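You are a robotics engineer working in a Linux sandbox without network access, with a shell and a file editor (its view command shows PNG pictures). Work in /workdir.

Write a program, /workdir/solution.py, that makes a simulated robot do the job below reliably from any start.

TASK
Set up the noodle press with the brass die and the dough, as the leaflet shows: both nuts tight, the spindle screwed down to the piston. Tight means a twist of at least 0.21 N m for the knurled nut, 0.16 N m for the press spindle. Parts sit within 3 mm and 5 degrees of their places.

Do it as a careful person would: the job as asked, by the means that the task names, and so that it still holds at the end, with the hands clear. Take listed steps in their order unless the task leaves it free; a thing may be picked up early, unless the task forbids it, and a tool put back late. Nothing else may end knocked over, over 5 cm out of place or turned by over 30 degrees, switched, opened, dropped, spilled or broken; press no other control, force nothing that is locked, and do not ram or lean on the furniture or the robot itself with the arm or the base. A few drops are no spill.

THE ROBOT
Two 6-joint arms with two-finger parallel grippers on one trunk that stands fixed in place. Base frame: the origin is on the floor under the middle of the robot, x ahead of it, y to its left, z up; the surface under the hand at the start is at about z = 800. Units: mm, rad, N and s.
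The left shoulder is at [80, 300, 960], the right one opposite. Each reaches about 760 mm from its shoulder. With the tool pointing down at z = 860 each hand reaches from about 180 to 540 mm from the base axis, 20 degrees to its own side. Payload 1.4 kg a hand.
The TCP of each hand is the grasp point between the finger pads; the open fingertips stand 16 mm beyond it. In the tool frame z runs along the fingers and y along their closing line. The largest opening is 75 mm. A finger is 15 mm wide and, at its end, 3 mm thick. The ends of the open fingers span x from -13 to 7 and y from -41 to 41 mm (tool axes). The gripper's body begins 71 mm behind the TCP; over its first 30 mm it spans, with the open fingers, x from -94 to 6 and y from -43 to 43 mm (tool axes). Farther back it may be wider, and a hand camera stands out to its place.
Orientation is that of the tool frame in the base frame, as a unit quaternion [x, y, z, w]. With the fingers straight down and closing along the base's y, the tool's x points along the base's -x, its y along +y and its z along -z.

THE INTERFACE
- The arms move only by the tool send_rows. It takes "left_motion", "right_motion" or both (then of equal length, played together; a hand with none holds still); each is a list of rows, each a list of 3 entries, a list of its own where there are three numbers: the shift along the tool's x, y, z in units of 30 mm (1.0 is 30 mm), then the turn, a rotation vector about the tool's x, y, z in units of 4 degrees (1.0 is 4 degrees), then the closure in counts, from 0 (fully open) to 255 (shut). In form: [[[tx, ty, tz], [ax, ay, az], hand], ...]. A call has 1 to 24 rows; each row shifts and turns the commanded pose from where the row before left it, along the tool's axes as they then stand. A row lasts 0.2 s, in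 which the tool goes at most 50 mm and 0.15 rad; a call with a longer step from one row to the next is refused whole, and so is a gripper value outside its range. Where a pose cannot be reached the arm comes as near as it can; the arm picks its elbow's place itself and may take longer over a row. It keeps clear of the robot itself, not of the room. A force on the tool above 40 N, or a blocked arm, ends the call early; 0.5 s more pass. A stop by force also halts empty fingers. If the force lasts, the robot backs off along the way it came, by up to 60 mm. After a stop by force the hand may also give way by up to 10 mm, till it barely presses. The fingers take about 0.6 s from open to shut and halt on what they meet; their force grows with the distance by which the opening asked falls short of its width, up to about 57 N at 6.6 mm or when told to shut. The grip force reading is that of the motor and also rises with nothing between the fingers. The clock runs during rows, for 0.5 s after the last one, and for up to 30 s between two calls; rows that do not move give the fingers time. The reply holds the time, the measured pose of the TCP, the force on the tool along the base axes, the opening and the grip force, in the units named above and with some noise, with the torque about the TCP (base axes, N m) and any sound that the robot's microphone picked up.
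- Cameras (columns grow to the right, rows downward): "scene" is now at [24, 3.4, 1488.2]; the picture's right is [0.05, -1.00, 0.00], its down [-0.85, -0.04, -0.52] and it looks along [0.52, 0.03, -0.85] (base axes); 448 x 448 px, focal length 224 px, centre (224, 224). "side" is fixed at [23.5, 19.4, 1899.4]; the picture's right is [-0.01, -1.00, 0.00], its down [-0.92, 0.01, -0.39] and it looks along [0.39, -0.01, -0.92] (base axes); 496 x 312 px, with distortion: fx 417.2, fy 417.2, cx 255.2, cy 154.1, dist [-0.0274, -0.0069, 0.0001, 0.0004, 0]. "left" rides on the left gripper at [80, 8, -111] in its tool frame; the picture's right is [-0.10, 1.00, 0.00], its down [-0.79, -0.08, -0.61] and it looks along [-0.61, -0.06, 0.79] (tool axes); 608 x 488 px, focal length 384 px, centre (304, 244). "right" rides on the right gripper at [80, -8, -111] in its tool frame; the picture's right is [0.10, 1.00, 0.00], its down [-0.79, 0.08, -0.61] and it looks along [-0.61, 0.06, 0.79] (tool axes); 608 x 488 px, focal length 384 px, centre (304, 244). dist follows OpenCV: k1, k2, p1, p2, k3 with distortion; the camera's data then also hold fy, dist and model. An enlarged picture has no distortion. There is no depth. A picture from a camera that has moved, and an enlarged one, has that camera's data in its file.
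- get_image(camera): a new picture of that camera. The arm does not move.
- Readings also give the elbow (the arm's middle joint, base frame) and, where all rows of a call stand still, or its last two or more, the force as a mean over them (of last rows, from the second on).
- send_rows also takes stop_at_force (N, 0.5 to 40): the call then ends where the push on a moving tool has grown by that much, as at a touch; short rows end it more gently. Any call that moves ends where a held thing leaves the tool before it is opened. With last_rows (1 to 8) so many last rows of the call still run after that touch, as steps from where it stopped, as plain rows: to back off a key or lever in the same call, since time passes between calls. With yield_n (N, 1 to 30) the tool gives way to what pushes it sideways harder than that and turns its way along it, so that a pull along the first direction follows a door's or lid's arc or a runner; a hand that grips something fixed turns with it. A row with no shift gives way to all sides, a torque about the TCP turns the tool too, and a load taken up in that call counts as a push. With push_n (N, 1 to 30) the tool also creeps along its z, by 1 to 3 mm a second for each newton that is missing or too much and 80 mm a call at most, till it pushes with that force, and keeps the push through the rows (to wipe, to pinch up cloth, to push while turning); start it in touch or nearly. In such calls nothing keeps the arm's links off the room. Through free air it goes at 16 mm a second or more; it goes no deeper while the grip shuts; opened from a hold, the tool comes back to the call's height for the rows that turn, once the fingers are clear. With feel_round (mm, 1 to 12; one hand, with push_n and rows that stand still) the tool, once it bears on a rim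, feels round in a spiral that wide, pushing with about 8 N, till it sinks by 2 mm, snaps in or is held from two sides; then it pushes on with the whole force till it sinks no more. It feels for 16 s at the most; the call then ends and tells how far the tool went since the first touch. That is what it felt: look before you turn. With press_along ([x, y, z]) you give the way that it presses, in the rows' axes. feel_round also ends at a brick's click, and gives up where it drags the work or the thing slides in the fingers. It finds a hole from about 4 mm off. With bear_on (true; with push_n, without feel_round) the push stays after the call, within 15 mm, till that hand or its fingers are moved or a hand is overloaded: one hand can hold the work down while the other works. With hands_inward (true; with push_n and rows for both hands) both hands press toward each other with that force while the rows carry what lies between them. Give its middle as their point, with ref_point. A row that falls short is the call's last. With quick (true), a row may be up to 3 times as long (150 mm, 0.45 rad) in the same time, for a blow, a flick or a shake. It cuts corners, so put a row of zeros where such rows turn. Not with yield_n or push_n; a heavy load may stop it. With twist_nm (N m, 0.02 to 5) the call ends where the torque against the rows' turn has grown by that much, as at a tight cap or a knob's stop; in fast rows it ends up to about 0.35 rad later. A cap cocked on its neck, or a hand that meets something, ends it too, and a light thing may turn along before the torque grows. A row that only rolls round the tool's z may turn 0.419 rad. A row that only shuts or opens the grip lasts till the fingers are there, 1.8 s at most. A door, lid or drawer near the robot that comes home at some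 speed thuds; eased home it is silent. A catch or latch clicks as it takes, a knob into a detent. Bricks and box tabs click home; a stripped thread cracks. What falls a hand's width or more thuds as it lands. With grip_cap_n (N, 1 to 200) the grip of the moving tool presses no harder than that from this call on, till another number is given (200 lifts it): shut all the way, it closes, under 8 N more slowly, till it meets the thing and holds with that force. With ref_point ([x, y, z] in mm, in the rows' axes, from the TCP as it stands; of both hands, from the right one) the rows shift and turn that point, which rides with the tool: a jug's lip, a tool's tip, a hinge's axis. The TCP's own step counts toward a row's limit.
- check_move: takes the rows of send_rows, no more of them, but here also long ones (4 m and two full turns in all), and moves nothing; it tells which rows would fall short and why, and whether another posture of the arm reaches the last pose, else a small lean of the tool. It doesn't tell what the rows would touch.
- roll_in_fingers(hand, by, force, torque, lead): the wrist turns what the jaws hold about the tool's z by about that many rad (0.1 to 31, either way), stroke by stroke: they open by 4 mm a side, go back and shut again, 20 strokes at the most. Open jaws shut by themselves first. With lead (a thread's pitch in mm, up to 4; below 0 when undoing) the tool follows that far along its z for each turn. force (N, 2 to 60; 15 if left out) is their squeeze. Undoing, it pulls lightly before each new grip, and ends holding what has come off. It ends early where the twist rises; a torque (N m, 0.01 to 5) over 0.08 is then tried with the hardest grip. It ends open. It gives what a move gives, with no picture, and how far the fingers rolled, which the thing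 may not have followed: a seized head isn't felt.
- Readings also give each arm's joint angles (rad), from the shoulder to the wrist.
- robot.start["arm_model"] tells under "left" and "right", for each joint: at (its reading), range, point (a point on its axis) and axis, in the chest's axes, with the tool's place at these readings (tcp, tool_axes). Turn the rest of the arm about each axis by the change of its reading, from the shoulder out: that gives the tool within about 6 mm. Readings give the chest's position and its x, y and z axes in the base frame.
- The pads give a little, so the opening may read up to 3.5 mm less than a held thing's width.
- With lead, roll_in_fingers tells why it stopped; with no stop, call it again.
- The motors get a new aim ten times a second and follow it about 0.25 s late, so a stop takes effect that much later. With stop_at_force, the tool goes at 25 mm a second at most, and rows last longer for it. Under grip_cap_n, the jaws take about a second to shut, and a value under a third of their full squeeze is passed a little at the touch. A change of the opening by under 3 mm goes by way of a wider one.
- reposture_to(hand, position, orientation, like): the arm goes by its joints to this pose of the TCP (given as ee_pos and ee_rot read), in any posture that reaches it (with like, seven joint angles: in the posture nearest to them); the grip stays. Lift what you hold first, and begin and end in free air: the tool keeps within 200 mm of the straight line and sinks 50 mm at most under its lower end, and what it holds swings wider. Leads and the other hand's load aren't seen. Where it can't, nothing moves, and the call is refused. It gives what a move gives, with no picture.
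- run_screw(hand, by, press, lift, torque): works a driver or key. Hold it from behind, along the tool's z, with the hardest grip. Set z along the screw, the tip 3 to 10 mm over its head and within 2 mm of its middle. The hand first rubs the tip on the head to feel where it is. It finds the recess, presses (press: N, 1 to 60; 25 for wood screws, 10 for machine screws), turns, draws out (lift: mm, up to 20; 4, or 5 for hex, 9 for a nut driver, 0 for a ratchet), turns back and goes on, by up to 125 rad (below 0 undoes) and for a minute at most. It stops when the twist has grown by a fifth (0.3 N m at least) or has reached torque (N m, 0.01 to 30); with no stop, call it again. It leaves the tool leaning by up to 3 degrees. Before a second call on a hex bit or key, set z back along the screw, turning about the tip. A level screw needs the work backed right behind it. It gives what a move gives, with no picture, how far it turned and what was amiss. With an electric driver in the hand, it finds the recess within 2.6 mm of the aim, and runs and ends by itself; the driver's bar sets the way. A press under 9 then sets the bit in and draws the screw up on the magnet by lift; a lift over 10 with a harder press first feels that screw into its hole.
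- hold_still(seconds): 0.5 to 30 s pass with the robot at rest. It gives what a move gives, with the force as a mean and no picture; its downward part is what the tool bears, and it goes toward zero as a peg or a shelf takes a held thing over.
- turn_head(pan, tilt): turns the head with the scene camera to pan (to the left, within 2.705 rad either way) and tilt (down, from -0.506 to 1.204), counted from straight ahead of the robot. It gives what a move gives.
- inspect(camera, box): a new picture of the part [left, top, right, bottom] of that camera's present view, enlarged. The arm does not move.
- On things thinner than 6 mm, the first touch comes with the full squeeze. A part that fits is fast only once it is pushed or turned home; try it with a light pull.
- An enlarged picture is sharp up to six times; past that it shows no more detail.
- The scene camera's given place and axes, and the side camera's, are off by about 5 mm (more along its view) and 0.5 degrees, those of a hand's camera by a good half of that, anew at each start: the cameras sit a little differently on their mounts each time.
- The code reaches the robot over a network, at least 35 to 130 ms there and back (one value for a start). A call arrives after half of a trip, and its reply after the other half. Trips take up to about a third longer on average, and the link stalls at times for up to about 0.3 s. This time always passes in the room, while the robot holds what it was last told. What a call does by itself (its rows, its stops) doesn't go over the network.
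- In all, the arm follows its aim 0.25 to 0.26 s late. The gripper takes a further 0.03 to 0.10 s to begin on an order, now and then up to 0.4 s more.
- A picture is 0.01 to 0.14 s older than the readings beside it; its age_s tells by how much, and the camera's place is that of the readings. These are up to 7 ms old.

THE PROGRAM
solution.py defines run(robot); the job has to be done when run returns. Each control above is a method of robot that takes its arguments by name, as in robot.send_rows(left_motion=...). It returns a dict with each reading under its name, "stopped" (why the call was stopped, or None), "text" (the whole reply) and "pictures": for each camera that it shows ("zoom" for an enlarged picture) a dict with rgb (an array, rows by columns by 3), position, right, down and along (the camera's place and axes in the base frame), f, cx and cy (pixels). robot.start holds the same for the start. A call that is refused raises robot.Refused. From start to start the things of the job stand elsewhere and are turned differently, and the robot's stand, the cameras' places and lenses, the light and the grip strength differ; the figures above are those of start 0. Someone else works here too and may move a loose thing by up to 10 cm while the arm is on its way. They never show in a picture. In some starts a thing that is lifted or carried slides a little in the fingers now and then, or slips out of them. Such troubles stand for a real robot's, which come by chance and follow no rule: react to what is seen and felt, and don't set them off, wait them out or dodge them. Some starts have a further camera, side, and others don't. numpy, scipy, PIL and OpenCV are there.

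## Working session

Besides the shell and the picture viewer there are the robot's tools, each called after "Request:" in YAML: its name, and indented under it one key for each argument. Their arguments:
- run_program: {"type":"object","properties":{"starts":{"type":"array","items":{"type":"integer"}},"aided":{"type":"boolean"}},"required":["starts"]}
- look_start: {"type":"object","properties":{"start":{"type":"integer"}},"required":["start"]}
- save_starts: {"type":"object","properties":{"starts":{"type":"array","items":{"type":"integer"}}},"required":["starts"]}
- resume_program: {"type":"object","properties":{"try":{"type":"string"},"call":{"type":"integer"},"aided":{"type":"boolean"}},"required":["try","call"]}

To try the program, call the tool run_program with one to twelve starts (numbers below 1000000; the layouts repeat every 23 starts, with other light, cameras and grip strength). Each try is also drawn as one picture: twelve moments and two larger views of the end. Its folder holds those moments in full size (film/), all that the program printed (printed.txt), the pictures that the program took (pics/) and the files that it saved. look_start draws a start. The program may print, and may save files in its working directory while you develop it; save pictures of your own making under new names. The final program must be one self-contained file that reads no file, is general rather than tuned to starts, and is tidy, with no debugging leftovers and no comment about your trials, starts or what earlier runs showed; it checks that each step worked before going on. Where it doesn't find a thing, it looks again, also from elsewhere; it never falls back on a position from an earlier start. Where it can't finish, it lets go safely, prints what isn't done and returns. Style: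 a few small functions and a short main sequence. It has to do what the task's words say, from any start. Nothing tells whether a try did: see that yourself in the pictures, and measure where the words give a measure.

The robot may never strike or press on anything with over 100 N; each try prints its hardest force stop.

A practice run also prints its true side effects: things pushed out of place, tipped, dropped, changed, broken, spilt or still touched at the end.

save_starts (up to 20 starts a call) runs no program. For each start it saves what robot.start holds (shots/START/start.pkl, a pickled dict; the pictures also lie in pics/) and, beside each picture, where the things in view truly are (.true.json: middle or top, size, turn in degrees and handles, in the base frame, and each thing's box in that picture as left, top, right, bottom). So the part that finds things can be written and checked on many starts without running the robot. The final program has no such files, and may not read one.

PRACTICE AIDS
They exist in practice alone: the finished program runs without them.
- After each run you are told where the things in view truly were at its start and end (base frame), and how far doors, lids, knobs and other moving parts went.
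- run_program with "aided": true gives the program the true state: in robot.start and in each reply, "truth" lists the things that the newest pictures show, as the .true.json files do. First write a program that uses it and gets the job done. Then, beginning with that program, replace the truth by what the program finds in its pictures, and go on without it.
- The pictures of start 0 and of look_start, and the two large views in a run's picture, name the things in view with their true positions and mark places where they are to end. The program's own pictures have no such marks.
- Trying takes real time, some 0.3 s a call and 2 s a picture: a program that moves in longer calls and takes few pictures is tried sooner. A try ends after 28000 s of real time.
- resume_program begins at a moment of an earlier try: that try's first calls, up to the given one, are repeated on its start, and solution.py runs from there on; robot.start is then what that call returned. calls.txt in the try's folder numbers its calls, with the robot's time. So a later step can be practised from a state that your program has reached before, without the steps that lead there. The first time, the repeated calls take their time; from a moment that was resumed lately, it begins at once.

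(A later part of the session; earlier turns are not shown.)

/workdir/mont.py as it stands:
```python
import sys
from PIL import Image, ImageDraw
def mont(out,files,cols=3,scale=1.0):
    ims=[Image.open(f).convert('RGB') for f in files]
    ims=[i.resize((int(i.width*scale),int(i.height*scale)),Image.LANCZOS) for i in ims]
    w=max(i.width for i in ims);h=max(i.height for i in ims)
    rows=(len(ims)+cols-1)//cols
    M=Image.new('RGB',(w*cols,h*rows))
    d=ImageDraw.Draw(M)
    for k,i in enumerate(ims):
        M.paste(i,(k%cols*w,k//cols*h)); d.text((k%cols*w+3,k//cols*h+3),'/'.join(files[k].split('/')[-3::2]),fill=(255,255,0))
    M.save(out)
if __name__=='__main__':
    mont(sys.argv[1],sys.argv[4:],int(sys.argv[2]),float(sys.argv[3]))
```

```bash
cd /workdir; cat src/h_plan.py src/i_skills.py
```

```text
# ---------------------------------------------------------------- choosing hand and grasp

UPRIGHT = np.array([10, 20, 28, 35, 41, 46, 52, 60, 68]) * DEG
LEANS = np.r_[UPRIGHT, np.array([85, 105, 125, -55, -75, -95, -115]) * DEG]     # these for what has toppled
AZIMUTHS = np.arange(36) * 10 * DEG
RELEASE = 12                            # by so much the fingers open to let go of a part

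Move = namedtuple('Move', 'merit arm hold goal')


def grasp(part, azimuth, lean):
    """The tool's pose in the frame of a part."""
    R, beyond = leaning(azimuth, lean), 7 * np.sign(lean) * (min(abs(lean), UPRIGHT[-1]) - 32 * DEG)
    height = part.grip[0] + 16 * (lean < 0)
    return frame([beyond * np.cos(azimuth), beyond * np.sin(azimuth), height] - R @ TIP, R)


def rate(cell, arm, part, pose, gap, headroom):
    """For each lean and azimuth, how well the hand holds the part at a pose; 0 if it cannot.
    The fingers need `gap` more than the part's width, and the hand `headroom` above."""
    tools = pose @ np.array([grasp(part, a, lean) for lean in LEANS for a in AZIMUTHS])
    merit = np.zeros(len(tools))
    outward = (tools[:, :2, 3] - arm.points[0, :2]) * tools[:, :2, 2]
    wanted = (outward.sum(1) > -.3 * norm(outward)) & np.repeat(np.isin(LEANS, UPRIGHT), len(AZIMUTHS))
    if tilt(pose) > 1:
        wanted = abs(tools[:, 2, 1]) < .1
    tried = np.flatnonzero(wanted & (tools[:, 2, 2] < 0))
    q, room = arm.angles(tools[tried])
    room = np.minimum(room, arm.angles(raised(tools[tried], headroom))[1] + .1)
    tried, q, room = tried[room > .04], q[room > .04], room[room > .04]
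    if len(tried):
        ignore = [part] + [cell.parts['barrel']] * (part.kind == 'piston')
        width = part.grip[1]
        opening = min(width + gap, 75)
        clear = cell.clearance(arm, q, opening, ignore, load=False)
        reach = tools[tried, :3, 3] - arm.points[0] - 40 * UP      # lowered by the shoulder, the hand drifts
        drift = reach[:, 2] * (reach[:, :2] * tools[tried, :2, 1]).sum(1) / norm(reach[:, :2]) ** 2
        drift *= (apply(pose, part.corners())[:, 2].max() - apply(tools[tried], [TIP])[:, 0, 2]) / (opening - width)
        merit[tried] = np.minimum(room / .3, 1) ** .5 * np.clip(clear / 13, 0, 1) / (1 + (3 * drift) ** 4)
    for hand, way in part.grasps:                           # a grasp that came to nothing counts less
        merit *= 1 - .4 * (hand is arm) * (tools[:, :3, 2] @ way > .95)
    return merit.reshape(len(LEANS), len(AZIMUTHS)) * (1 - .4 * ramp(-arm.side * pose[1, 3], 120, 320))


def stroke_merit(merit, steps):
    """For each lean and azimuth, the least merit in a clockwise stroke of so many steps."""
    return np.min([np.roll(merit, k, 1) for k in range(steps + 1)], 0)


def plan_strokes(cell, part):
    """The best way to turn a part on its thread: the arm, its lean, its first and last azimuth."""
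    best = 0, None
    for arm in cell.arms:
        merit = rate(cell, arm, part, frame(part.pose()[:3, 3]), 19, 25)
        for steps in (9,) if part.kind == 'spindle' else range(3, 13):
            score = stroke_merit(merit, steps) * np.cos(LEANS / 2)[:, None] * (steps + (arm is cell.busy))
            lean, first = np.unravel_index(score.argmax(), score.shape)
            if score.max() > best[0]:
                best = score.max(), (arm, LEANS[lean], AZIMUTHS[first], AZIMUTHS[first] - AZIMUTHS[steps])
    if not best[1]:
        raise Failed(f'no hand can turn the {part.name}')
    return best[1]


def pair(part, takes, gives, goal, seated):
    """The best move with one grasp, given each arm's merits at both ends. The goal is turned to suit it."""
    steps, best = np.arange(len(AZIMUTHS)), Move(0, None, None, None)
    allowed = np.ones((len(steps), len(steps)))
    if part.kind == 'yoke':                                 # best crosswise, with both studs in view
        allowed *= ((steps[:, None] - steps) % 18 == 0) * (1 - .5 * seated * (1 - abs(np.sin(AZIMUTHS))))
    if part.kind == 'spindle':
        allowed *= (steps[:, None] % 9 == 0) * (1 - .3 * (steps[:, None] % 18 == 0))
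    for (arm, take), give in zip(takes.items(), gives.values()):
        if part.kind in THREADS and seated:
            give = np.max([stroke_merit(give, count) * (count / 4) ** .5 for count in (2, 3, 4)], 0)
            give *= abs(np.cos(LEANS))[:, None] ** .5
        merit = take[:, :, None] * give[:, None] * allowed * np.cos(LEANS / 2)[:, None, None]
        lean, a, b = np.unravel_index(merit.argmax(), merit.shape)
        if merit.max() > best.merit:
            best = Move(merit.max(), arm, grasp(part, AZIMUTHS[a], LEANS[lean]),
                        goal @ turned(AZIMUTHS[b] - AZIMUTHS[a]))
    return best


def free_spots(cell, part):
    """Some places on the table with room for a part, apart from one another."""
    spots = np.array([(x, y, cell.table.pose()[2, 3]) for x in range(260, 581, 20) for y in range(-280, 281, 20)])
    room = cell.gaps(spots + 5 * UP, [part]) - norm(part.corners()[:, :2]).max().clip(max=45) \
        - norm(spots[:, :2] - (380, 0)) / 30
    room *= Delaunay(cell.footing).find_simplex(spots[:, :2]) >= 0
    found = []
    while room.max() > 0 and len(found) < 8:
        found.append(spots[room.argmax()])
        room[norm(spots - found[-1]) < 80] = 0
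    return found


def relay_poses(cell, part):
    """Poses on the table where a part could be set down to be gripped anew."""
    if tilt(part.pose()) > 1:
        rests = headings(0, 360, 90, TOPPLED[part.kind][0])
    else:
        rests = headings(0, 180 * (part.kind != 'spindle'), 45 if part.kind == 'yoke' else 180)
    poses = [frame(spot) @ rest for spot in free_spots(cell, part) for rest in rests]
    return [pose for pose in poses if cell.gaps(apply(pose, part.corners()), [part]).min() > 15]


def plan_moves(cell, part, goal):
    """One move that takes a part to its goal or, where that is awkward, two by way of the table."""
    def merits(pose, gap=30, headroom=40):
        return {arm: rate(cell, arm, part, pose, gap, headroom) for arm in cell.arms}

    def worth(moves):
        return min(move.merit for move in moves) * .6 ** len(moves)

    takes, gives = merits(part.pose()), merits(goal, RELEASE, 25)
    best = [pair(part, takes, gives, goal, True)]
    for pose in relay_poses(cell, part) if best[0].merit < .35 else ():
        there = merits(pose)
        best = max(best, [pair(part, takes, there, pose, False), pair(part, there, gives, goal, True)], key=worth)
    return best


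# ---------------------------------------------------------------- taking and placing

SLIDE = spread(4, 4, 6, 3)              # how far a part may slide in the fingers
SCREW = spread(.3, 1.5, .3, 6)          # and how far it may be off on its thread


class Seat:
    """A part's place on the stand."""

    def __init__(self, stand, kind, x=0.):
        self.stand, self.spot = stand, frame((x, 0, 0))
        self.touch, self.release, self.rest = SEATS[kind]

    def pose(self, height):
        return raised(self.stand.pose() @ self.spot, height)

    def level(self, part):
        return part.pose()[2, 3] - self.stand.pose()[2, 3]


def readings(arm, tool):
    q, room = arm.angles(tool)
    if room[0] < -.1:
        raise Failed(f'the {arm.name} hand cannot reach')
    return q[0]


def open_round(arm, part, gap):
    arm.grip(min(part.grip[1] + gap, 75))


def sight(cell, arm, part, place):
    """Looks at a part and its place on the stand, from the hand and from the side."""
    watchers = [None] * (part.kind == 'spindle') + [cell.arms[arm is cell.arms[0]]]
    stray = SLIDE if arm.held else SCREW
    seen = [cell.look(arm, part, *cell.press(), stray=stray)]
    if not any(seen + [cell.watch(watcher, part, place, stray) for watcher in watchers]):
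        raise Failed(f'the {part.name} or the stand is not where it was')


def observe(cell, arm, part):
    """Looks at a part that is about to be gripped."""
    if part.parent is cell.parts['stand']:
        return sight(cell, arm, part, part.middle())
    upright = tilt(part.pose()) < 1
    part.loosen(spread(1, .2, 0, .5) if upright else np.array([1, .2, 1, 0, DEG, 0]))
    if not cell.look(arm, part, stray=spread(4, 0, 0, 4) if upright else SLIDE):
        part.doubt()
        raise Failed(f'the {part.name} is not where it was')


def lower(arm, tool, tolerance=2.):
    """Brings the fingertips to the height that they have in a pose."""
    before, stuck = np.inf, 0
    for attempt in range(6):
        height = (apply(arm.pose(), TIP) - apply(tool, TIP))[2]
        if abs(height) < tolerance * (1 + .1 * attempt):
            break
        stuck = (stuck + 1) * (height > max(6, before - 2))
        if stuck > 1 or arm.rise(-height if height > 0 else 8 - height):
            raise Failed(f'something is in the way of the {arm.name} hand')
        before = height if height > 0 else np.inf


def approach(cell, arm, part, hold):
    """Brings the open fingers down round a part, looking until they are over it."""
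    above = apply(part.pose(), part.corners())[:, 2].max() - apply(part.pose() @ hold, TIP)[2] + 14
    cell.travel(arm, arm.above(readings(arm, part.pose() @ hold), above), 25)
    for down in (False, True):
        for attempt in range(4):
            if down:
                lower(arm, part.pose() @ hold)
            observe(cell, arm, part)
            if arm.offset(part.pose() @ hold, [TIP])[0] < 1.8 + down + .4 * attempt:
                break
            arm.line_up(part.pose() @ hold, [TIP], 1.5)


def take(cell, arm, part, hold):
    """Picks a part up with the given grasp."""
    _, width, force = part.grip
    if part.kind == 'spindle' and abs(hold[0, 1]) < .5:
        width = 16
    lowest = apply(part.pose() @ hold, [TIP, TIP - (9.5, 0, 0)])[:, 2].min() - cell.table.pose()[2, 3]
    hold = inv(part.pose()) @ raised(part.pose() @ hold, max(0, 4.5 - lowest))
    part.grasps.append((arm, (part.pose() @ hold)[:3, 2]))
    cell.use(arm)
    open_round(arm, part, 30)
    cell.travel(arm, cell.vantage(arm, part.middle(), 230, readings(arm, part.pose() @ hold), [part]))
    observe(cell, arm, part)
    approach(cell, arm, part, hold)
    for opening in (width + 4, 0):                      # a quick close could tip the part over
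        arm.grip(opening, force)
    if not -5 < arm.opening - width < 3:
        raise Failed(f'the grip on the {part.name} missed')
    seen = inv(arm.pose()) @ part.pose()
    seen[1, 3] = 0
    part.put(arm, arm.pose() @ seen, spread(1.5, 1, 2, 2 * (part.kind in RESTS)))
    arm.held = part
    arm.glide(raised(arm.pose(), 70 if part.kind == 'spindle' else 30), 10)
    if part.grip == GRIPS[part.kind] and not any(cell.look(arm, part, stray=k * SLIDE) for k in (1, 3)):
        raise Failed(f'the {part.name} sits badly in the hand')
    part.grasps.pop()


def set_down(cell, arm, pose):
    """Puts the held part down on the table."""
    part = arm.held
    cell.travel(arm, arm.above(readings(arm, pose @ inv(part.value)), 20), 25)
    cell.look(arm, part, stray=SLIDE)
    arm.glide(raised(pose @ inv(part.value), 12))
    arm.rise(pose[2, 3] - part.pose()[2, 3] - 3, speed=4, free=False)
    open_round(arm, part, 25)
    suppose(cell, part, frame((*part.pose()[:2, 3], pose[2, 3]), pose[:3, :3]))
    arm.held = None
    arm.glide(raised(arm.pose(), 45))


def put_aside(cell, arm):
    """Sets the held part down wherever there is room for it and the hand: upright, on its side or,
    the piston, tipped so little that it rights itself."""
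    part = arm.held
    lean = np.arctan2(-part.value[0, 2], -part.value[2, 2])
    flat = lean - np.copysign(np.pi / 2, lean)
    leans = {'spindle': [flat, max(flat, -40 * DEG)], 'piston': [np.clip(lean, -35 * DEG, 45 * DEG)],
             'barrel': [lean, flat], 'dough': [lean, flat]}.get(part.kind, [lean])
    turns = [leaning(azimuth, lean) @ part.value[:3, :3] for lean in leans for azimuth in AZIMUTHS[::2]]
    poses = np.array([frame(spot - (part.corners() @ R[2]).min() * UP, R)
                      for spot in free_spots(cell, part) for R in turns])
    q, room = arm.angles(poses @ inv(part.value))
    merit = np.min([cell.clearance(arm, q, arm.opening + 25, load=False), 50 * room.clip(max=.25),
                    cell.gaps(apply(poses, part.corners()), [part]).min(1)], 0)
    set_down(cell, arm, poses[(merit + poses[:, :3, 2] @ (2, 0, 3)).argmax()])
    part.parent = None


def rescue(cell, part):
    """Takes a part out of an awkward spot, by whatever grasp there is room for."""
    usual = GRIPS[part.kind]
    grips, merit = [usual, FALLEN_GRIPS.get(part.kind, usual) if tilt(part.pose()) > 1 else usual], []
    for part.grip in grips:
        merit.append([rate(cell, arm, part, part.pose(), 30, 40) * np.cos(LEANS / 2)[:, None] for arm in cell.arms])
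    grip, hand, lean, azimuth = np.unravel_index(np.argmax(merit), np.shape(merit))
    if not np.any(merit):
        part.grip = usual
        if part.parent is cell.table:
            part.doubt()
        raise Failed(f'no hand can take the {part.name}')
    try:
        part.grip = grips[grip]
        take(cell, cell.arms[hand], part, grasp(part, AZIMUTHS[azimuth], LEANS[lean]))
        put_aside(cell, cell.arms[hand])
    finally:
        part.grip = usual


def hover(cell, arm, part, seat):
    """Brings the held part just over its place."""
    holes = {'yoke': [(-POST, 0, 0), (POST, 0, 0), (0, 16, 0)],
             'spindle': [(0, 0, 0), (0, 0, 20)]}.get(part.kind, [(0, 0, 0)])

    def tool():
        return seat.pose(seat.touch) @ inv(part.value)

    for height in (40, 11) if norm(arm.pose()[:3, 3] - tool()[:3, 3]) > 30 else (11,):
        cell.travel(arm, arm.above(readings(arm, tool()), height), height)
        lower(arm, raised(tool(), height), 5)
        part.loosen(spread(1, 1, 1.5, 1))
        sight(cell, arm, part, seat.pose(seat.touch)[:3, 3])
    for attempt in range(4):
        if arm.offset(tool(), apply(part.value, holes))[0] < .8 + .15 * attempt:
            break
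        arm.line_up(tool(), apply(part.value, holes), .6)
        sight(cell, arm, part, seat.pose(seat.touch)[:3, 3])


def highest(part, seat):
    """The level of the higher side of a part's foot."""
    foot = part.corners()[part.corners()[:, 2] < .1]
    return seat.level(part) + (foot @ part.pose()[2, :3]).max()


def insert(cell, arm, part, seat):
    """Puts the held part into its place and lets go."""
    depth = min(seat.touch - seat.release, 6)
    for _ in range(3):
        hover(cell, arm, part, seat)
        centre = arm.q
        arm.rise(seat.touch - depth - 3 - seat.level(part), speed=4, free=False)
        for radius in (2, 5, 8):
            if seat.level(part) > seat.touch - .6 * depth:
                arm.wiggle(centre, radius)
        part.loosen(spread(.7, .7, 1.5, .5))
        sight(cell, arm, part, seat.pose(seat.touch)[:3, 3])
        if highest(part, seat) < seat.touch - depth / 3:
            break
        arm.rise(20)
    else:
        raise Failed(f'the {part.name} does not go in')
    if seat.level(part) > seat.release + 2:
        arm.rise(seat.release - seat.level(part), speed=6, free=False)
    open_round(arm, part, RELEASE)
    part.put(seat.stand, seat.pose(seat.rest), spread(1, 1, 1, 1))
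    arm.held = None
    arm.rise(35, 12)
```

```bash
cd /workdir; cat src/j_screw.py src/k_job.py; cat dev/tail.py; cat dev/m8.py; cat dev/m15.py
```

```text
# ---------------------------------------------------------------- screwing

STROKE_TWIST = .3                       # ends a stroke, N m
PULL = 20                               # a part that has taken holds the hand when it is sent up so far
MARGIN = .27                            # the twist read must pass the tight one by this: the joints rub


def arc(tool, axis, angle, sink=0., step=7 * DEG):
    """The poses of a tool that swings about an upright axis and sinks meanwhile."""
    shares = np.linspace(0, 1, int(abs(angle) / step) + 2)[1:]
    return [frame(axis - sink * s * UP) @ turned(angle * s) @ frame(-axis) @ tool for s in shares]


def swing(arm, poses, **options):
    """Swings the hand along an arc. Returns why it stopped, if it did, and how far it turned."""
    start = arm.pose()
    stopped = arm.follow(arm.angles(poses, arm.q)[0], **options)
    return stopped, rotvec(arm.pose()[:3, :3] @ start[:3, :3].T)[2]


def note_on_thread(part, seat, level, angle):
    """Notes that a part stands on its thread at this level and heading."""
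    pose, spindle = seat.pose(level), part.kind == 'spindle'
    part.put(seat.stand, pose @ turned(angle - heading(pose)), spread(.4, .8, .3 + spindle, 3 * spindle))


def start_thread(cell, arm, part, seat):
    """Sets the held part on its thread, turns it under light pressure until a pull shows that it
    has taken, and lets go."""
    for attempt in range(4):
        hover(cell, arm, part, seat)
        centre, axis = arm.q, seat.pose(0)[:3, 3]
        arm.rise(seat.touch - 8 - seat.level(part), speed=4, free=False)
        if attempt:
            arm.wiggle(centre, 1.5 * attempt)
        swing(arm, arc(raised(arm.pose(), -5), axis, -30 * DEG, step=3 * DEG), free=False, twist_nm=STROKE_TWIST)
        level = seat.level(part)
        arm.rise(PULL, speed=4, free=False)
        risen = seat.level(part) - level
        part.loosen(spread(.7, 1.5, 1.5, .5))
        sight(cell, arm, part, seat.pose(seat.touch)[:3, 3])
        if risen < PULL / 4 and seat.level(part) < seat.touch + 5 and norm((part.pose()[:3, 3] - axis)[:2]) < 4:
            arm.resync()
            open_round(arm, part, 19)
            note_on_thread(part, seat, seat.level(part), heading(part.pose()))
            arm.held = None
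            arm.rise(35, 12)
            return sight(cell, arm, part, part.middle())
        swing(arm, arc(arm.pose(), axis, 35 * DEG, -3, 4 * DEG), free=False, twist_nm=2 * STROKE_TWIST)
        arm.rise(10, free=False)
    raise Failed(f'the {part.name} does not take on its thread')


def strain(arm, axis, target, span):
    """Turns on in small steps until the twist read about the axis reaches the target.
    Returns the highest twist and how far the hand turned."""
    start, peak = arm.pose(), 0.
    for pose in arc(start, axis, -span, step=1.5 * DEG):
        swing(arm, [pose], free=False)
        peak = max(peak, (arm.torque + np.cross(arm.pose()[:3, 3] - axis, arm.force) / 1000)[2])
        if peak >= target:
            break
    angle = rotvec(arm.pose()[:3, :3] @ start[:3, :3].T)[2]
    arm.resync()
    return peak, angle


def tighten(cell, part, seat):
    """Turns a part down its thread, stroke by stroke, until it is measured to be tight."""
    (pitch, tight), nut = THREADS[part.kind], part.kind == 'nut'
    arm, lean, first, last = plan_strokes(cell, part)

    def azimuth():                      # the spindle's handle is gripped squarely, lengthwise or across
        return first if nut else first + 10 * DEG - (first + 10 * DEG - heading(part.pose())) % (np.pi / 2)

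    def tool(angle):
        return frame(seat.pose(seat.level(part))[:3, 3]) @ grasp(part, angle, lean)

    note_on_thread(part, seat, seat.level(part), heading(part.pose()))
    cell.use(arm)
    open_round(arm, part, 19)
    approach(cell, arm, part, inv(part.pose()) @ tool(azimuth()))
    lefts, stopped, strained = [], None, 0
    window = int(4 * np.pi / (first - last))            # strokes in two turns
    for stroke in range(4 * window + 10):
        start, axis, left = azimuth(), seat.pose(0)[:3, 3], seat.level(part) - seat.rest
        down, peak = left < .5 + pitch / 2, 0.
        lefts.append(left)
        if not down and stroke >= window and lefts[-window - 1] - left < pitch / 2:
            break
        arm.grip(0, part.grip[2])
        if arm.opening < 10:
            raise Failed(f'the grip on the {part.name} missed')
        if stopped or (down and stroke > 3 and lefts[-4] - left < pitch / 10):
            peak, angle = strain(arm, axis, tight + MARGIN, (40 if nut else 12) * DEG)
            stopped, strained = None, strained + down
        else:
            poses = arc(tool(start), axis, last - start, pitch * (start - last) / (2 * np.pi),
                        (3.5 if left < .2 + pitch / 3 else 7) * DEG)
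            stopped, angle = swing(arm, poses, free=False, twist_nm=STROKE_TWIST)
        open_round(arm, part, 19)
        if peak >= tight + MARGIN * (1 if strained < 3 else .6):
            if not down:
                break
            print(f'the {part.name} is tight: the twist read {peak:.2f} N m')
            return arm.rise(35, 12)
        note_on_thread(part, seat, seat.level(part) + pitch * angle / (2 * np.pi), heading(part.pose()) + angle)
        for lift in (3, 9):                             # the fingertips may have sunk to the yoke
            now = start + (np.arctan2(*arm.pose()[1::-1, 2]) - start + np.pi) % (2 * np.pi) - np.pi
            if not swing(arm, arc(raised(tool(now), lift), axis, azimuth() - now, lift))[0]:
                break
        sight(cell, arm, part, part.middle())
        lower(arm, tool(azimuth()), 3)
    raise Failed(f'the {part.name} does not go down tight')


# ---------------------------------------------------------------- the job

STEPS = ('die', 'barrel', 'dough', 'piston', 'yoke', 'nut', 'second nut', 'spindle')


def seat_of(cell, part):
    """A part's place; the nuts take the studs as they lie, left and right."""
    stand = cell.parts['stand']
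    if part.kind != 'nut':
        return Seat(stand, part.kind)
    other = cell.parts['second nut' if part.name == 'nut' else 'nut']
    if part.parent is stand:
        side = part.value[0, 3]
    elif other.parent is stand:
        side = -other.value[0, 3]
    else:
        side = stand.pose()[1, 0] * (part.pose()[1, 3] - (other if other.known else stand).pose()[1, 3])
    return Seat(stand, 'nut', np.copysign(POST, side))


def fetch(cell, part):
    """Finds a part and picks it up so that it can go to its seat. Returns the arm and the seat."""
    def plan():
        if not part.known:
            look_around(cell, part)
        seat = seat_of(cell, part)
        return (seat, *plan_moves(cell, part, seat.pose(seat.release)))

    seat, move, *more = plan()
    if move.merit <= .1 * (tilt(part.pose()) > 1):
        rescue(cell, part)
        survey(cell)
        seat, move, *more = plan()
    if more:
        take(cell, move.arm, part, move.hold)
        set_down(cell, move.arm, move.goal)
        seat, move, *more = plan()
    if more or not move.merit:
        raise Failed(f'the {part.name} lies awkwardly')
    seat.spot = inv(seat.stand.pose()) @ raised(move.goal, -seat.release)
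    take(cell, move.arm, part, move.hold)
    return move.arm, seat


def in_place(cell, part):
    """Looks from both sides and from above whether a part is in its seat or on its thread."""
    if part.parent is not cell.parts['stand']:
        return False
    if part.kind == 'dough':            # let go deep in the barrel; the piston's level will bear it out
        return True
    for arm in cell.arms:
        cell.park(arm)
    seat = seat_of(cell, part)
    part.loosen(SLIDE / 2)
    if not any([cell.watch(arm, part, part.middle(), SLIDE) for arm in (None, *cell.arms)]):
        part.parent = None
        return False
    top = (seat.touch if part.kind in THREADS else seat.rest) + (6 if part.kind == 'piston' else 3)
    return highest(part, seat) < top and norm(part.pose()[:2, 3] - seat.pose(0)[:2, 3]) < 3.5


def install(cell, part):
    """Brings one part to its place, from wherever it is, and screws it tight if it has a thread."""
    if not in_place(cell, part):
        survey(cell)
        arm, seat = fetch(cell, part)
        (start_thread if part.kind in THREADS else insert)(cell, arm, part, seat)
        if part.kind not in THREADS and not in_place(cell, part):
            raise Failed(f'the {part.name} is not seated')
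    if part.kind in THREADS:
        tighten(cell, part, seat_of(cell, part))


def clear_hands(cell):
    """Sets down what a hand holds, opens it and takes it aside."""
    for arm in cell.arms:
        if arm.held:
            arm.rise(25)
            put_aside(cell, arm)
        elif arm is cell.busy:
            arm.grip(min(arm.opening + 30, 75))
            arm.rise(40)
        cell.park(arm)


def persist(cell, step):
    """Tries a step several times; tells whether it was done."""
    for _ in range(8):
        try:
            step()
            return True
        except (Failed, cell.robot.Refused) as trouble:
            print('trouble:', trouble)
            try:
                clear_hands(cell)
            except (Failed, cell.robot.Refused) as more:
                print('trouble:', more)
    return False


def run(robot):
    cell = Cell(robot)
    for arm in cell.arms:
        arm.resync()
        arm.glide(frame((400, 300 * arm.side, 1050), leaning(0, 25 * DEG)), 40)
    for done, name in enumerate(STEPS):
        if not persist(cell, lambda: install(cell, cell.parts[name])):
            print('not done:', ', '.join(STEPS[done:]))
            break
    persist(cell, lambda: clear_hands(cell))


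# ================================================================ DEV
_print=print
import pickle,sys,types,time,base64,zlib,io,traceback
np.set_printoptions(precision=2,suppress=True,linewidth=170)
_LOG=[];_TXT=open('log.txt','w');_N=[0];_ST={}
def say(*a):
    print('%5.0f #%d'%(_ST.get('t',0),_N[0]),*a,file=_TXT,flush=True)
class Spy:
    def __init__(s,r): s._r=r; s.start=r.start; s.Refused=r.Refused
    def __getattr__(s,n):
        f=getattr(s._r,n)
        def g(**k):
            r=f(**k);_N[0]+=1;_ST['t']=r.get('time_s',_ST.get('t',0));_ST['reply']=r
            if 'push_n' in k or 'twist_nm' in k: _ST['felt']=[l for l in r['text'].split('\n') if not l.startswith(('left_','right_','time_s','chest','head'))]
            if r.get('truth'): _ST['truth']=r['truth']
            if r.get('pictures'): _ST['pic']=list(r['pictures'].values())[0]
            if r.get('stopped'): say('STOP',r['stopped'][:70])
            if 'heard' in r or 'sound' in r: say('SOUND',r.get('heard'),r.get('sound'))
            elif any(w in r.get('text','') for w in ('thud','click','crack')): say('TEXT',[l for l in r['text'].split('\n') if any(w in l for w in ('thud','click','crack'))])
            return r
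        return g
class _P(pickle.Pickler):
    def persistent_id(s,o):
        if isinstance(o,Spy): return 'robot'
        if isinstance(o,(type,types.FunctionType)) and globals().get(o.__name__) is o and o.__module__==Spy.__module__: return o.__name__
class _U(pickle.Unpickler):
    def persistent_load(s,i): return s.robot if i=='robot' else globals()[i]
    def find_class(s,m,n):
        if n=='_make': return _make
        return super().find_class(m,n)
def _make(c): return object.__new__(c)
def _reduce(s,o):
    if isinstance(o,(Cell,Belief,Node,Arm,Solid)): return _make,(type(o),),o.__dict__
    return NotImplemented
_P.reducer_override=_reduce
def _dumps(o):
    sys.modules.setdefault(_make.__module__,types.ModuleType(_make.__module__))._make=_make
    b=io.BytesIO();p=_P(b);pid=p.persistent_id;p.dump(o);return b.getvalue()
_P.persistent_id=lambda s,o,f=_P.persistent_id: None if o is _make else f(s,o)
def _loads(b,robot=None):
    u=_U(io.BytesIO(b));u.robot=robot;r=u.load()
    for p in (r[0] if isinstance(r,tuple) else r).parts.values(): p.grip=GRIPS.get(p.kind)
    return r
def checkpoint(cell,tag):
    cell.lenses={k:dict(f=v['f'],rgb=np.zeros(v['rgb'].shape[:2]+(0,))) for k,v in cell.lenses.items()}
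    open(f'ck_{tag}.pkl','wb').write(_dumps((cell,_N[0])));say('CHECKPOINT',tag)
def _draw(v,text,flip):
    im=np.ascontiguousarray(v.rgb[...,::-1])
    if hasattr(v,'last'):
        for u,w in zip(v.last[0].pixel,v.last[1]): cv2.circle(im,tuple(int(x) for x in u*8),6,(0,255,255) if w>.3 else (0,0,255),-1,cv2.LINE_AA,3)
    if flip: im=np.ascontiguousarray(im[::-1,::-1])
    cv2.putText(im,text,(3,14),0,.5,(255,0,255),1,cv2.LINE_AA);return im
def _last(v):
    v.wide=False
    if v.tries:
        v.last=min(v.tries[-2:],key=lambda t:abs(t[1].mean()-v.result[0]));v.wide=len(v.tries)>1 and v.last is v.tries[-1]
    v.tries=[]
_match=Cell.match
def _m(self,view,parts,*A,**K):
    if _ST.get('quiet'): q=_match(self,view,parts,*A,**K);view.tries=[];return q
    rel=lambda:[apply(inv(view.camera.pose()),p.pose()[:3,3]) for p in parts]
    state=_dumps(self) if _ST.get('keep') else None
    a=rel();q=_match(self,view,parts,*A,**K);_last(view);b=rel();names='+'.join(p.name for p in parts)
    cam=getattr(view.camera.parent,'name','scene');k=len(_LOG)
    say('  fit',k,cam[0],'f%d'%view.f,parts[0].name+'+'*(len(parts)>1),'q %.2f own %.2f'%view.result[:2],'z %.1f'%(norm(view.last[2]) if hasattr(view,'last') else -1)+'W'*view.wide,*[np.round(y-x,1) for x,y in zip(a[:2],b)],*view.result[3:])
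    cv2.imwrite('f%03d.jpg'%k,_draw(view,f'{k} {parts[0].name} {q:.2f}',cam!='scene'))
    _LOG.append(1)
    if state: pickle.dump(dict(state=state,pic=dict(rgb=view.rgb,f=view.f,cx=view.centre[0]+.5,cy=view.centre[1]+.5),cam=cam,parts=[p.name for p in parts]),open('s%03d.pkl'%k,'wb'))
    return q
Cell.match=_m
_line=Arm.line_up
def _s(self,tool,point,tol):
    n=_N[0];a=self.offset(tool,point)[0];_line(self,tool,point,tol)
    say('  line_up',_N[0]-n,a.round(1),'->',self.offset(tool,point)[0].round(1))
Arm.line_up=_s
_lower=lower
def lower(arm,tool,*a):
    n=_N[0];_lower(arm,tool,*a);say('  lower',_N[0]-n,(apply(arm.pose(),TIP)-apply(tool,TIP)).round(1))
NAMES={'leaflet':'leaflet','press stand':'stand','round noodle die':'die','flat noodle die':'spare die','press barrel':'barrel','rice dough roll':'dough','press piston':'piston','press yoke':'yoke','knurled nut':'nut','press spindle':'spindle','spindle block':'block','dough board':'board'}
def from_truth(cell):
    cell.view()
    for t in {(t['name'],t['name']=='knurled nut' and tuple(t['centre'])):t for t in cell.robot.start.get('truth',[])+_ST['truth']}.values():
        n=NAMES.get(t['name'])
        if not n: continue
        cell.footing.append(t['centre'][:2])
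        if n=='nut' and cell.parts[n].known: n='second nut'
        cell.parts[n].put(cell.table,frame((*t['centre'][:2],t['foot_top_z'][0]))@turned(t['yaw']*DEG),spread(4,0 if t['foot_top_z'][0]<802 else .7,2*(n=='spindle'),2 if n in('stand','yoke','spindle','block','board') else 0))
def run(robot):
    try: dev(Spy(robot))
    except Exception: say(traceback.format_exc());print('EXC')

_send=Arm.send
def _sd(self,aims,**k):
    r=_send(self,aims,**k)
    with open('joints.txt','a') as f: print(_N[0],self.side,*self.solve(self.aim,self.q)[0][0].round(4),*self.q.round(4),*self.force,*self.torque,file=f)
    return r
Arm.send=_sd
_grip=Arm.grip
def _g(self,o,*a,**k):
    _grip(self,o,*a,**k);say('  grip',o,'->',self.opening,_ST['reply'][self.name+'_gripper_force'],'F',self.force)
Arm.grip=_g
def truth(cell,*names):
    if 'truth' not in _ST: return
    cell.view();say('TRUTH',*[(t['name'][-5:],t['centre'][:2],t.get('yaw'),t.get('tilt'),t.get('foot_top_z')[0]) for t in _ST.get('truth',[]) if NAMES.get(t['name']) in names])

def print(*a,**k):
    if 'file' in k: return _print(*a,**k)
    _print(*a,**k);say('PRINT',*a)
def wrap(name,before=None,after=None):
    f=globals()[name]
    def g(*a,**k):
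        if before: before(*a,**k)
        r=f(*a,**k)
        if after: after(r,*a,**k)
        return r
    globals()[name]=g
def _off(cell,part):
    s=seat_of(cell,part);return (inv(s.pose(0))@part.pose())[:3,3].round(1),'tilt %.1f'%(tilt(part.pose())/DEG)
wrap('swing',after=lambda r,arm,poses,**k:'twist_nm' in k and say('  swing',len(poses),'did',round(r[1]/DEG),'M %.2f'%arm.torque[2],'STOP' if r[0] else ''))
wrap('strain',after=lambda r,arm,*a:say('STRAIN %.2f after %.0f'%(r[0],r[1]/DEG),arm.opening))
wrap('plan_strokes',after=lambda r,*a:say('STROKES',r[0].name,np.array(r[1:])/DEG))
wrap('plan_moves',after=lambda r,cell,part,goal:say('PLAN',part.name,*['%.2f %s %d'%(m.merit,m.arm.name,round(180-tilt(m.hold)/DEG)) for m in r if m.merit],r[0].goal[:3,3].round() if len(r)>1 else ''))
wrap('in_place',after=lambda r,cell,part:part.parent is cell.parts['stand'] and say('PLACE',part.name,r,*_off(cell,part)))
wrap('install',before=lambda cell,part:checkpoint(cell,'%s_%d'%(part.name.replace(' ','_'),_N[0])),after=lambda r,cell,part:(say('DONE',part.name,*_off(cell,part)),truth(cell,part.kind)))
wrap('hover',after=lambda r,cell,arm,part,seat:(say('HOVER',*_off(cell,part)),truth(cell,part.kind) if part.kind in THREADS else 0))
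_rise=Arm.rise
def _r(s,h,*a,**k):
    z=s.pose()[2,3];r=_rise(s,h,*a,**k)
    if k.get('free') is False: say('  rise %.1f did %.1f'%(h,s.pose()[2,3]-z),s.force)
    return r
Arm.rise=_r
wrap('note_on_thread',before=lambda part,seat,level,angle:say('  level %.2f'%level))
wrap('put_aside',before=lambda cell,arm:say('ASIDE',arm.held.name))
wrap('look_around',before=lambda cell,part:say('LOOK AROUND',part.name))
_survey=survey;_mosaic=Cell.mosaic;_search=search
def _mo(self):
    v=_mosaic(self);pic=lambda v:dict(rgb=v.rgb,f=v.f,cx=v.centre[0]+.5,cy=v.centre[1]+.5);k=_ST['mo']=_ST.get('mo',-1)+1
    cv2.imwrite('mosaic%d.jpg'%k,v.rgb[...,::-1])
    if not k: pickle.dump(dict(state=_dumps(self),pic=pic(v),wide=pic(self.view())),open('mosaic.pkl','wb'))
    return v
Cell.mosaic=_mo
def search(cell,view,part,rests):
    r=_search(cell,view,part,rests);_ST.setdefault('found',[]).append('%s %d %s'%(part.name,r[0]*100,r[1][:2,3].round().astype(int)));return r
def survey(cell):
    _ST['quiet']=1;_ST['found']=[];t=time.process_time()
    try: _survey(cell)
    finally: _ST['quiet']=0;say('SURVEY %.0fs'%(time.process_time()-t),*_ST['found'],'unknown',[p.name for p in cell.parts.values() if not p.known])
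def dev(robot): _run(robot)
def dev(robot):
    cell,_N[0]=_loads(CK,robot)
    for a in cell.arms: a.read(robot.hold_still(seconds=.5));a.adrift=False
    name=NAME;p=cell.parts[name];rng=np.random.default_rng(SEED)
    S=cell.parts['stand'].pose()[:3,3];P=p.pose()[:3,3].copy()
    def get():
        survey(cell);_ST['got']=fetch(cell,p)
    n=6
    for k in range(n+1):
        if not persist(cell,get): say('GAVE UP');return
        arm,seat=_ST['got'];say('GOT',name,round(180-tilt(inv(p.value))/DEG))
        if k==n: break
        for _ in range(200):
            xy=(P+(S-P)*rng.uniform(-.2,.7))[:2]+rng.normal(0,40,2);dx,dy=xy-arm.points[0,:2]
            T=frame((*xy,800+rng.uniform(110,230)),leaning(np.arctan2(dy,dx)+rng.uniform(-.9,.9),rng.uniform(0,.8) if name=='spindle' else rng.uniform(-.5,.3)))
            q,room=arm.angles(T)
            if room[0]>.1 and xy[0]>330 and cell.clearance(arm,q,75)[0]>20 and cell.gaps(np.array([[*xy,810.]]),[p])[0]>25: break
        cell.travel(arm,q[0]);arm.held=None;p.parent=None;arm.grip(75);say('DROPPED',name,T[:3,3]);robot.hold_still(seconds=1.)
        clear_hands(cell);truth(cell,p.kind)
    (start_thread if p.kind in THREADS else insert)(cell,arm,p,seat);say('IN PLACE',in_place(cell,p))
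```

```bash
cd /workdir; ls runs/032_start102/pics | tail -30; W=150 ./lg.sh 032 102 | tail -60; cat dev/q1.py | head -30; cat dev/q2.py; cat dev/ed.py; cat lg.sh
```

```text
911_zoom.json
911_zoom.png
912_scene.json
912_scene.png
913_left.json
913_left.png
917_right.json
917_right.png
922_zoom.json
922_zoom.png
923_zoom.json
923_zoom.png
924_zoom.json
924_zoom.png
925_zoom.json
925_zoom.png
926_zoom.json
926_zoom.png
927_zoom.json
927_zoom.png
928_zoom.json
928_zoom.png
929_zoom.json
929_zoom.png
930_scene.json
930_scene.png
931_left.json
931_left.png
935_right.json
935_right.png
 1440 #757 fit 221 r f383 spindle q 0.15 own 0.15 z 1.2 [0 0 0]
 1440 #757 PRINT trouble: the spindle is not where it was
 1442 #758 grip 75 -> 74.7 0.0 F [0.1 0.4 0.4]
 1448 #761 CHECKPOINT spindle_761
 1448 #770 SURVEY 35s spindle 49 [607 -198] spindle 33 [612 -248] unknown []
 1448 #770 PLAN spindle 0.25 right 60 
 1448 #771 fit 222 l f383 stand+ q 0.44 own 0.53 z 1.3 [-0.4 0.3 0] [-0.3 0.2 0]
 1483 #772 grip 75 -> 74.7 0.0 F [-0.4 -0.2 0.2]
 1487 #775 fit 223 r f383 spindle q 0.17 own 0.17 z 1.2 [0 0 0]
 1487 #775 PRINT trouble: the spindle is not where it was
 1489 #776 grip 75 -> 74.7 0.1 F [-0.1 -0.3 0.2]
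 1495 #779 CHECKPOINT spindle_779
 1495 #788 SURVEY 32s spindle 49 [607 -198] spindle 34 [612 -248] unknown []
 1495 #788 PLAN spindle 0.15 right 60 
 1495 #789 fit 224 l f383 stand+ q 0.45 own 0.52 z 2.3 [-0.6 0.3 0.1] [-0.6 0.3 0.1]
 1530 #790 grip 75 -> 74.7 0.0 F [0 0.5 0.4]
 1534 #793 fit 225 r f383 spindle q 0.16 own 0.16 z 1.0 [0 0 0]
 1534 #793 PRINT trouble: the spindle is not where it was
 1536 #794 grip 75 -> 74.7 0.1 F [0.1 -0.6 0.1]
 1542 #797 CHECKPOINT spindle_797
 1542 #806 SURVEY 34s spindle 49 [606 -198] spindle 34 [612 -248] unknown []
 1542 #806 PLAN spindle 0.09 right 60 
 1542 #807 fit 226 l f383 stand+ q 0.44 own 0.52 z 1.7 [-0.4 0.2 0] [-0.3 0.2 0]
 1577 #808 grip 75 -> 74.7 0.0 F [1.3 0.2 -0.6]
 1581 #811 fit 227 r f383 spindle q 0.11 own 0.11 z 0.6 [0 0 0]
 1581 #811 PRINT trouble: the spindle is not where it was
 1583 #812 grip 75 -> 74.7 0.0 F [-0.8 -0.1 -0.1]
 1590 #815 CHECKPOINT spindle_815
 1590 #824 SURVEY 34s spindle 49 [607 -198] spindle 34 [612 -248] unknown []
 1590 #824 PLAN spindle 0.05 right 60 
 1590 #825 fit 228 l f383 stand+ q 0.45 own 0.54 z 1.1 [-0.1 0.1 -0] [-0.1 0.1 -0]
 1622 #826 grip 75 -> 74.7 0.0 F [-0.2 0 -0.8]
 1627 #829 fit 229 r f383 spindle q 0.14 own 0.14 z 0.7 [0 0 0]
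 1627 #829 PRINT trouble: the spindle is not where it was
 1629 #830 grip 75 -> 74.7 0.0 F [0.7 0.7 -0.2]
 1635 #833 CHECKPOINT spindle_833
 1635 #842 SURVEY 6s spindle 51 [606 -198] unknown []
 1635 #842 PLAN spindle 0.03 right 60 
 1635 #843 fit 230 l f383 stand+ q 0.45 own 0.54 z 1.2 [-0.2 0.1 -0] [-0.2 0.1 -0]
 1646 #844 grip 75 -> 74.7 0.1 F [-0.6 0.6 -0.3]
 1651 #847 fit 231 r f383 spindle q 0.20 own 0.20 z 0.9 [0 0 0]
 1651 #847 PRINT trouble: the spindle is not where it was
 1653 #848 grip 75 -> 74.7 0.1 F [0.1 -0.3 0.6]
 1659 #851 CHECKPOINT spindle_851
 1659 #860 SURVEY 7s spindle 51 [607 -198] unknown []
 1659 #860 PLAN spindle 0.02 right 60 
 1659 #861 fit 232 l f383 stand+ q 0.46 own 0.54 z 0.9 [-0.1 0.1 -0] [-0.1 0.1 -0]
 1669 #862 grip 75 -> 74.7 0.0 F [0.2 0.3 -0.5]
 1673 #865 fit 233 r f383 spindle q 0.16 own 0.16 z 0.7 [0 0 0]
 1673 #865 PRINT trouble: the spindle is not where it was
 1675 #866 grip 75 -> 74.7 0.0 F [-0.1 -0.5 0.4]
 1681 #869 CHECKPOINT spindle_869
 1681 #878 SURVEY 9s spindle 50 [607 -198] unknown []
 1681 #878 PLAN spindle 0.01 right 60 
 1681 #879 fit 234 l f383 stand+ q 0.45 own 0.54 z 0.7 [-0.1 0.1 -0] [-0.1 0.1 -0]
 1695 #880 grip 75 -> 74.7 0.1 F [0.4 0 -0.8]
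 1699 #883 fit 235 r f383 spindle q 0.12 own 0.12 z 1.3 [0 0 0]
 1699 #883 PRINT trouble: the spindle is not where it was
 1701 #884 grip 75 -> 74.7 0.1 F [-0.2 0.3 0.8]
 1708 #887 PRINT not done: spindle
import sys,os,glob,numpy as np
os.makedirs('/tmp/q',exist_ok=True);os.chdir('/tmp/q')
G={'__name__':'solution'};exec(compile(open('/workdir/solution.py').read(),'/workdir/solution.py','exec'),G);globals().update({k:v for k,v in G.items() if not k.startswith('__')})
rng=np.random.default_rng(0)
for st in sys.argv[2:]:
    name=sys.argv[1]
    ck=sorted(glob.glob(f'/workdir/runs/024_start{st}/ck_{name}_*.pkl'))[0]
    cell=_loads(open(ck,'rb').read())[0]
    p=cell.parts[name];S=cell.parts['stand'].pose()[:3,3];P=p.pose()[:3,3].copy();print(st,'stand',S.round(),'part',P.round())
    res=[]
    for k in range(14):
        for _ in range(100):
            xy=(P+(S-P)*rng.uniform(0,1.1))[:2]+rng.normal(0,45,2)
            T=frame((*xy,cell.table.pose()[2,3]))@TOPPLED[name][rng.integers(len(TOPPLED[name]))]
            if cell.gaps(apply(T,p.corners()),[p]).min()>1: break
        p.put(cell.table,T,np.zeros(6));gap=cell.gaps(apply(T,p.corners()),[p]).min()
        seat=seat_of(cell,p);mv=plan_moves(cell,p,seat.pose(seat.release))
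        p.grip=SHAFT if name=='spindle' else p.grip
        m=np.array([rate(cell,a,p,p.pose(),30,40) for a in cell.arms])*(LEANS<2)[:,None];p.grip=GRIPS[name]
        print('  ',xy.round(),'way',np.round(T[:2,2],1),'gap %.0f'%gap,'moves',[round(float(x.merit),2) for x in mv],'rescue %.2f'%m.max(),flush=True)
import sys,os,glob,numpy as np
os.makedirs('/tmp/q',exist_ok=True);os.chdir('/tmp/q')
G={'__name__':'solution'};exec(compile(open('/workdir/solution.py').read(),'/workdir/solution.py','exec'),G);globals().update({k:v for k,v in G.items() if not k.startswith('__')})
d=pickle.load(open('/workdir/runs/029_start80/mosaic.pkl','rb'));cell=_loads(d['state'])
rgb=cv2.imread('/workdir/runs/029_start80/mosaic2.jpg')[...,::-1];view=View(dict(d['pic'],rgb=rgb),cell.head)
p=cell.parts['spindle']
cs=candidates(cell,view.half if view.f>700 else view,p,TOPPLED['spindle']);print(len(cs))
n=0
for i,c in enumerate(cs[:600]):
    suppose(cell,p,c);w=plausible(cell,view,p)
    if w>.3 or norm(p.middle()[:2]-(594,-366))<20: print(i,p.middle().round(),round(w,2));n+=1
    if n>40: break
print(G['_search'](cell,view,p,TOPPLED['spindle']))
print(G['_search'](cell,view,p,RESTS['spindle']))
def sub(p,*pairs):
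    p='/workdir/'+p;s=open(p).read()
    for a,b in pairs:
        if isinstance(a,tuple):
            i=s.index(a[0]);j=s.index(a[1],i) if a[1] else len(s);s=s[:i]+b+s[j:]
        else:
            assert a in s,(p,a);s=s.replace(a,b)
    open(p,'w').write(s)
#!/bin/bash
# lg.sh runprefix start [grep -v pattern]
sed 's/\. / /g; s/\.\]/]/g; s/  */ /g; s/\[ /[/g; s/ \]/]/g; s/\(\.[0-9][0-9]\)[0-9]*/\1/g' runs/$1*_start$2/log.txt | grep -v -E "${3:-^$}" | cut -c1-${W:-200}
```

```bash
cd /workdir; python3 mont.py v/a.png 3 0.9 runs/032_start102/f221.jpg runs/032_start102/f227.jpg runs/032_start102/f231.jpg; ls runs/032_start102/pics | grep -E "^(7|8).*right.png"; W=150 ./lg.sh 032 104 | grep -n "CHECKPOINT spindle" ; W=150 ./lg.sh 032 104 | awk '/CHECKPOINT spindle/{f=1} f' | grep -v "fit\|lower\|line_up" | head -120 | tail -75
```

```text
809_right.png
827_right.png
845_right.png
863_right.png
881_right.png
899_right.png
558: 1448 #769 CHECKPOINT spindle_769
768: 1914 #992 CHECKPOINT spindle_992
779: 2032 #1017 CHECKPOINT spindle_1017
787: 2129 #1037 CHECKPOINT spindle_1037
796: 2284 #1066 CHECKPOINT spindle_1066
803: 2413 #1095 CHECKPOINT spindle_1095
810: 2543 #1124 CHECKPOINT spindle_1124
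818: 2609 #1141 CHECKPOINT spindle_1141
 1703 #895 grip 75 -> 74.5 0.1 F [0.2 -0.8 0.8]
 1703 #895 level 180.94
 1715 #900 grip 0 -> 56.3 54.2 F [-2.6 -1.1 -0.2]
 1719 #901 swing 14 did -97 M 0.04 
 1721 #902 grip 75 -> 75.0 0.0 F [-1.1 -1.5 -0.1]
 1721 #902 level 180.36
 1732 #907 grip 0 -> 15.6 53.7 F [-3.6 -1.1 0.5]
 1736 #908 swing 13 did -84 M 0.06 
 1737 #909 grip 75 -> 75.1 0.1 F [-3.2 -4.5 -1.2]
 1737 #909 level 178.45
 1749 #914 grip 0 -> 55.4 54.3 F [-4 -0.9 0.2]
 1753 #915 swing 13 did -93 M 0.03 
 1755 #916 grip 75 -> 75.1 0.1 F [-0.2 -0.3 -0.2]
 1755 #916 level 177.99
 1766 #921 grip 0 -> 15.4 54.5 F [-3.3 -1.7 0.6]
 1770 #922 swing 13 did -85 M 0.07 
 1772 #923 grip 75 -> 74.8 0.1 F [-1 -1 -0.2]
 1772 #923 level 177.13
 1784 #928 grip 0 -> 55.7 53.4 F [-4.2 -0.9 -0.1]
 1788 #929 swing 14 did -94 M 0.07 
 1790 #930 grip 75 -> 74.4 0.1 F [0 -0.8 -0.2]
 1790 #930 level 175.97
 1800 #935 grip 0 -> 15.6 54.2 F [-4.1 0.3 0.1]
 1805 #936 swing 14 did -94 M 0.07 
 1807 #937 grip 75 -> 74.8 0.0 F [0.4 -0.9 -0.3]
 1807 #937 level 174.41
 1816 #942 grip 0 -> 55.9 54.0 F [-2.9 -0.5 0.3]
 1821 #943 swing 13 did -90 M 0.07 
 1822 #944 grip 75 -> 75.1 0.1 F [-0.3 0 -0.5]
 1822 #944 level 172.32
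 1833 #949 grip 0 -> 15.1 53.8 F [-3.6 -1.2 -0.7]
 1838 #950 swing 14 did -89 M 0.16 
 1839 #951 grip 75 -> 75.0 0.1 F [-0.7 -1.3 -0.4]
 1839 #951 level 171.74
 1850 #956 grip 0 -> 56.0 54.2 F [-3.5 -0.5 0.2]
 1852 #957 STOP stopped in row 4 (right hand): the torque grew by the amount asked; th
 1853 #958 swing 28 did -4 M -0.19 STOP
 1854 #959 grip 75 -> 74.6 0.0 F [0.1 -0.5 -0.6]
 1854 #959 level 171.42
 1864 #964 grip 0 -> 56.2 54.3 F [-3.3 -1.1 -0.6]
 1876 #974 STRAIN 0.36 after -11 55.4
 1877 #975 grip 75 -> 74.6 0.1 F [0.1 -0.7 -0.3]
 1877 #975 level 171.56
 1887 #980 grip 0 -> 55.5 53.6 F [3.1 1.1 0.1]
 1890 #981 swing 12 did -71 M 0.39 
 1891 #982 grip 75 -> 74.5 1.3 F [-3 -0.8 -1.2]
 1891 #982 level 171.17
 1894 #987 PRINT trouble: the spindle or the stand is not where it was
 1905 #988 grip 75 -> 74.7 1.0 F [1.5 2.1 0]
 1914 #992 CHECKPOINT spindle_992
 1914 #1004 SURVEY 50s stand 43 [485 84] spindle 7 [565 62] spindle 16 [564 60] unknown ['spindle']
 1914 #1004 LOOK AROUND spindle
 2001 #1013 PLAN spindle 
 2001 #1013 PRINT trouble: no hand can take the spindle
 2025 #1014 grip 75 -> 74.5 0.0 F [0.3 0.6 -0.6]
 2032 #1017 CHECKPOINT spindle_1017
 2032 #1026 SURVEY 28s spindle 5 [341 43] spindle 16 [563 61] unknown ['spindle']
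 2032 #1026 LOOK AROUND spindle
 2092 #1033 PLAN spindle 
 2092 #1033 PRINT trouble: no hand can take the spindle
 2123 #1034 grip 75 -> 74.5 0.1 F [-0.9 -0.6 -0.2]
 2129 #1037 CHECKPOINT spindle_1037
 2129 #1046 SURVEY 32s spindle 7 [563 61] spindle 17 [563 61] unknown ['spindle']
 2129 #1046 LOOK AROUND spindle
 2252 #1062 PLAN spindle 
 2252 #1062 PRINT trouble: no hand can take the spindle
 2278 #1063 grip 75 -> 74.5 0.2 F [-0.3 0.2 -0.1]
 2284 #1066 CHECKPOINT spindle_1066
 2284 #1075 SURVEY 30s spindle 7 [563 61] spindle 27 [654 -20] unknown ['spindle']
 2284 #1075 LOOK AROUND spindle
 2393 #1091 PRINT trouble: the spindle cannot be found
 2406 #1092 grip 75 -> 74.5 0.0 F [-0.5 0 -0.2]
 2413 #1095 CHECKPOINT spindle_1095
 2413 #1104 SURVEY 29s spindle 7 [336 42] spindle 27 [654 -20] unknown ['spindle']
 2413 #1104 LOOK AROUND spindle
```

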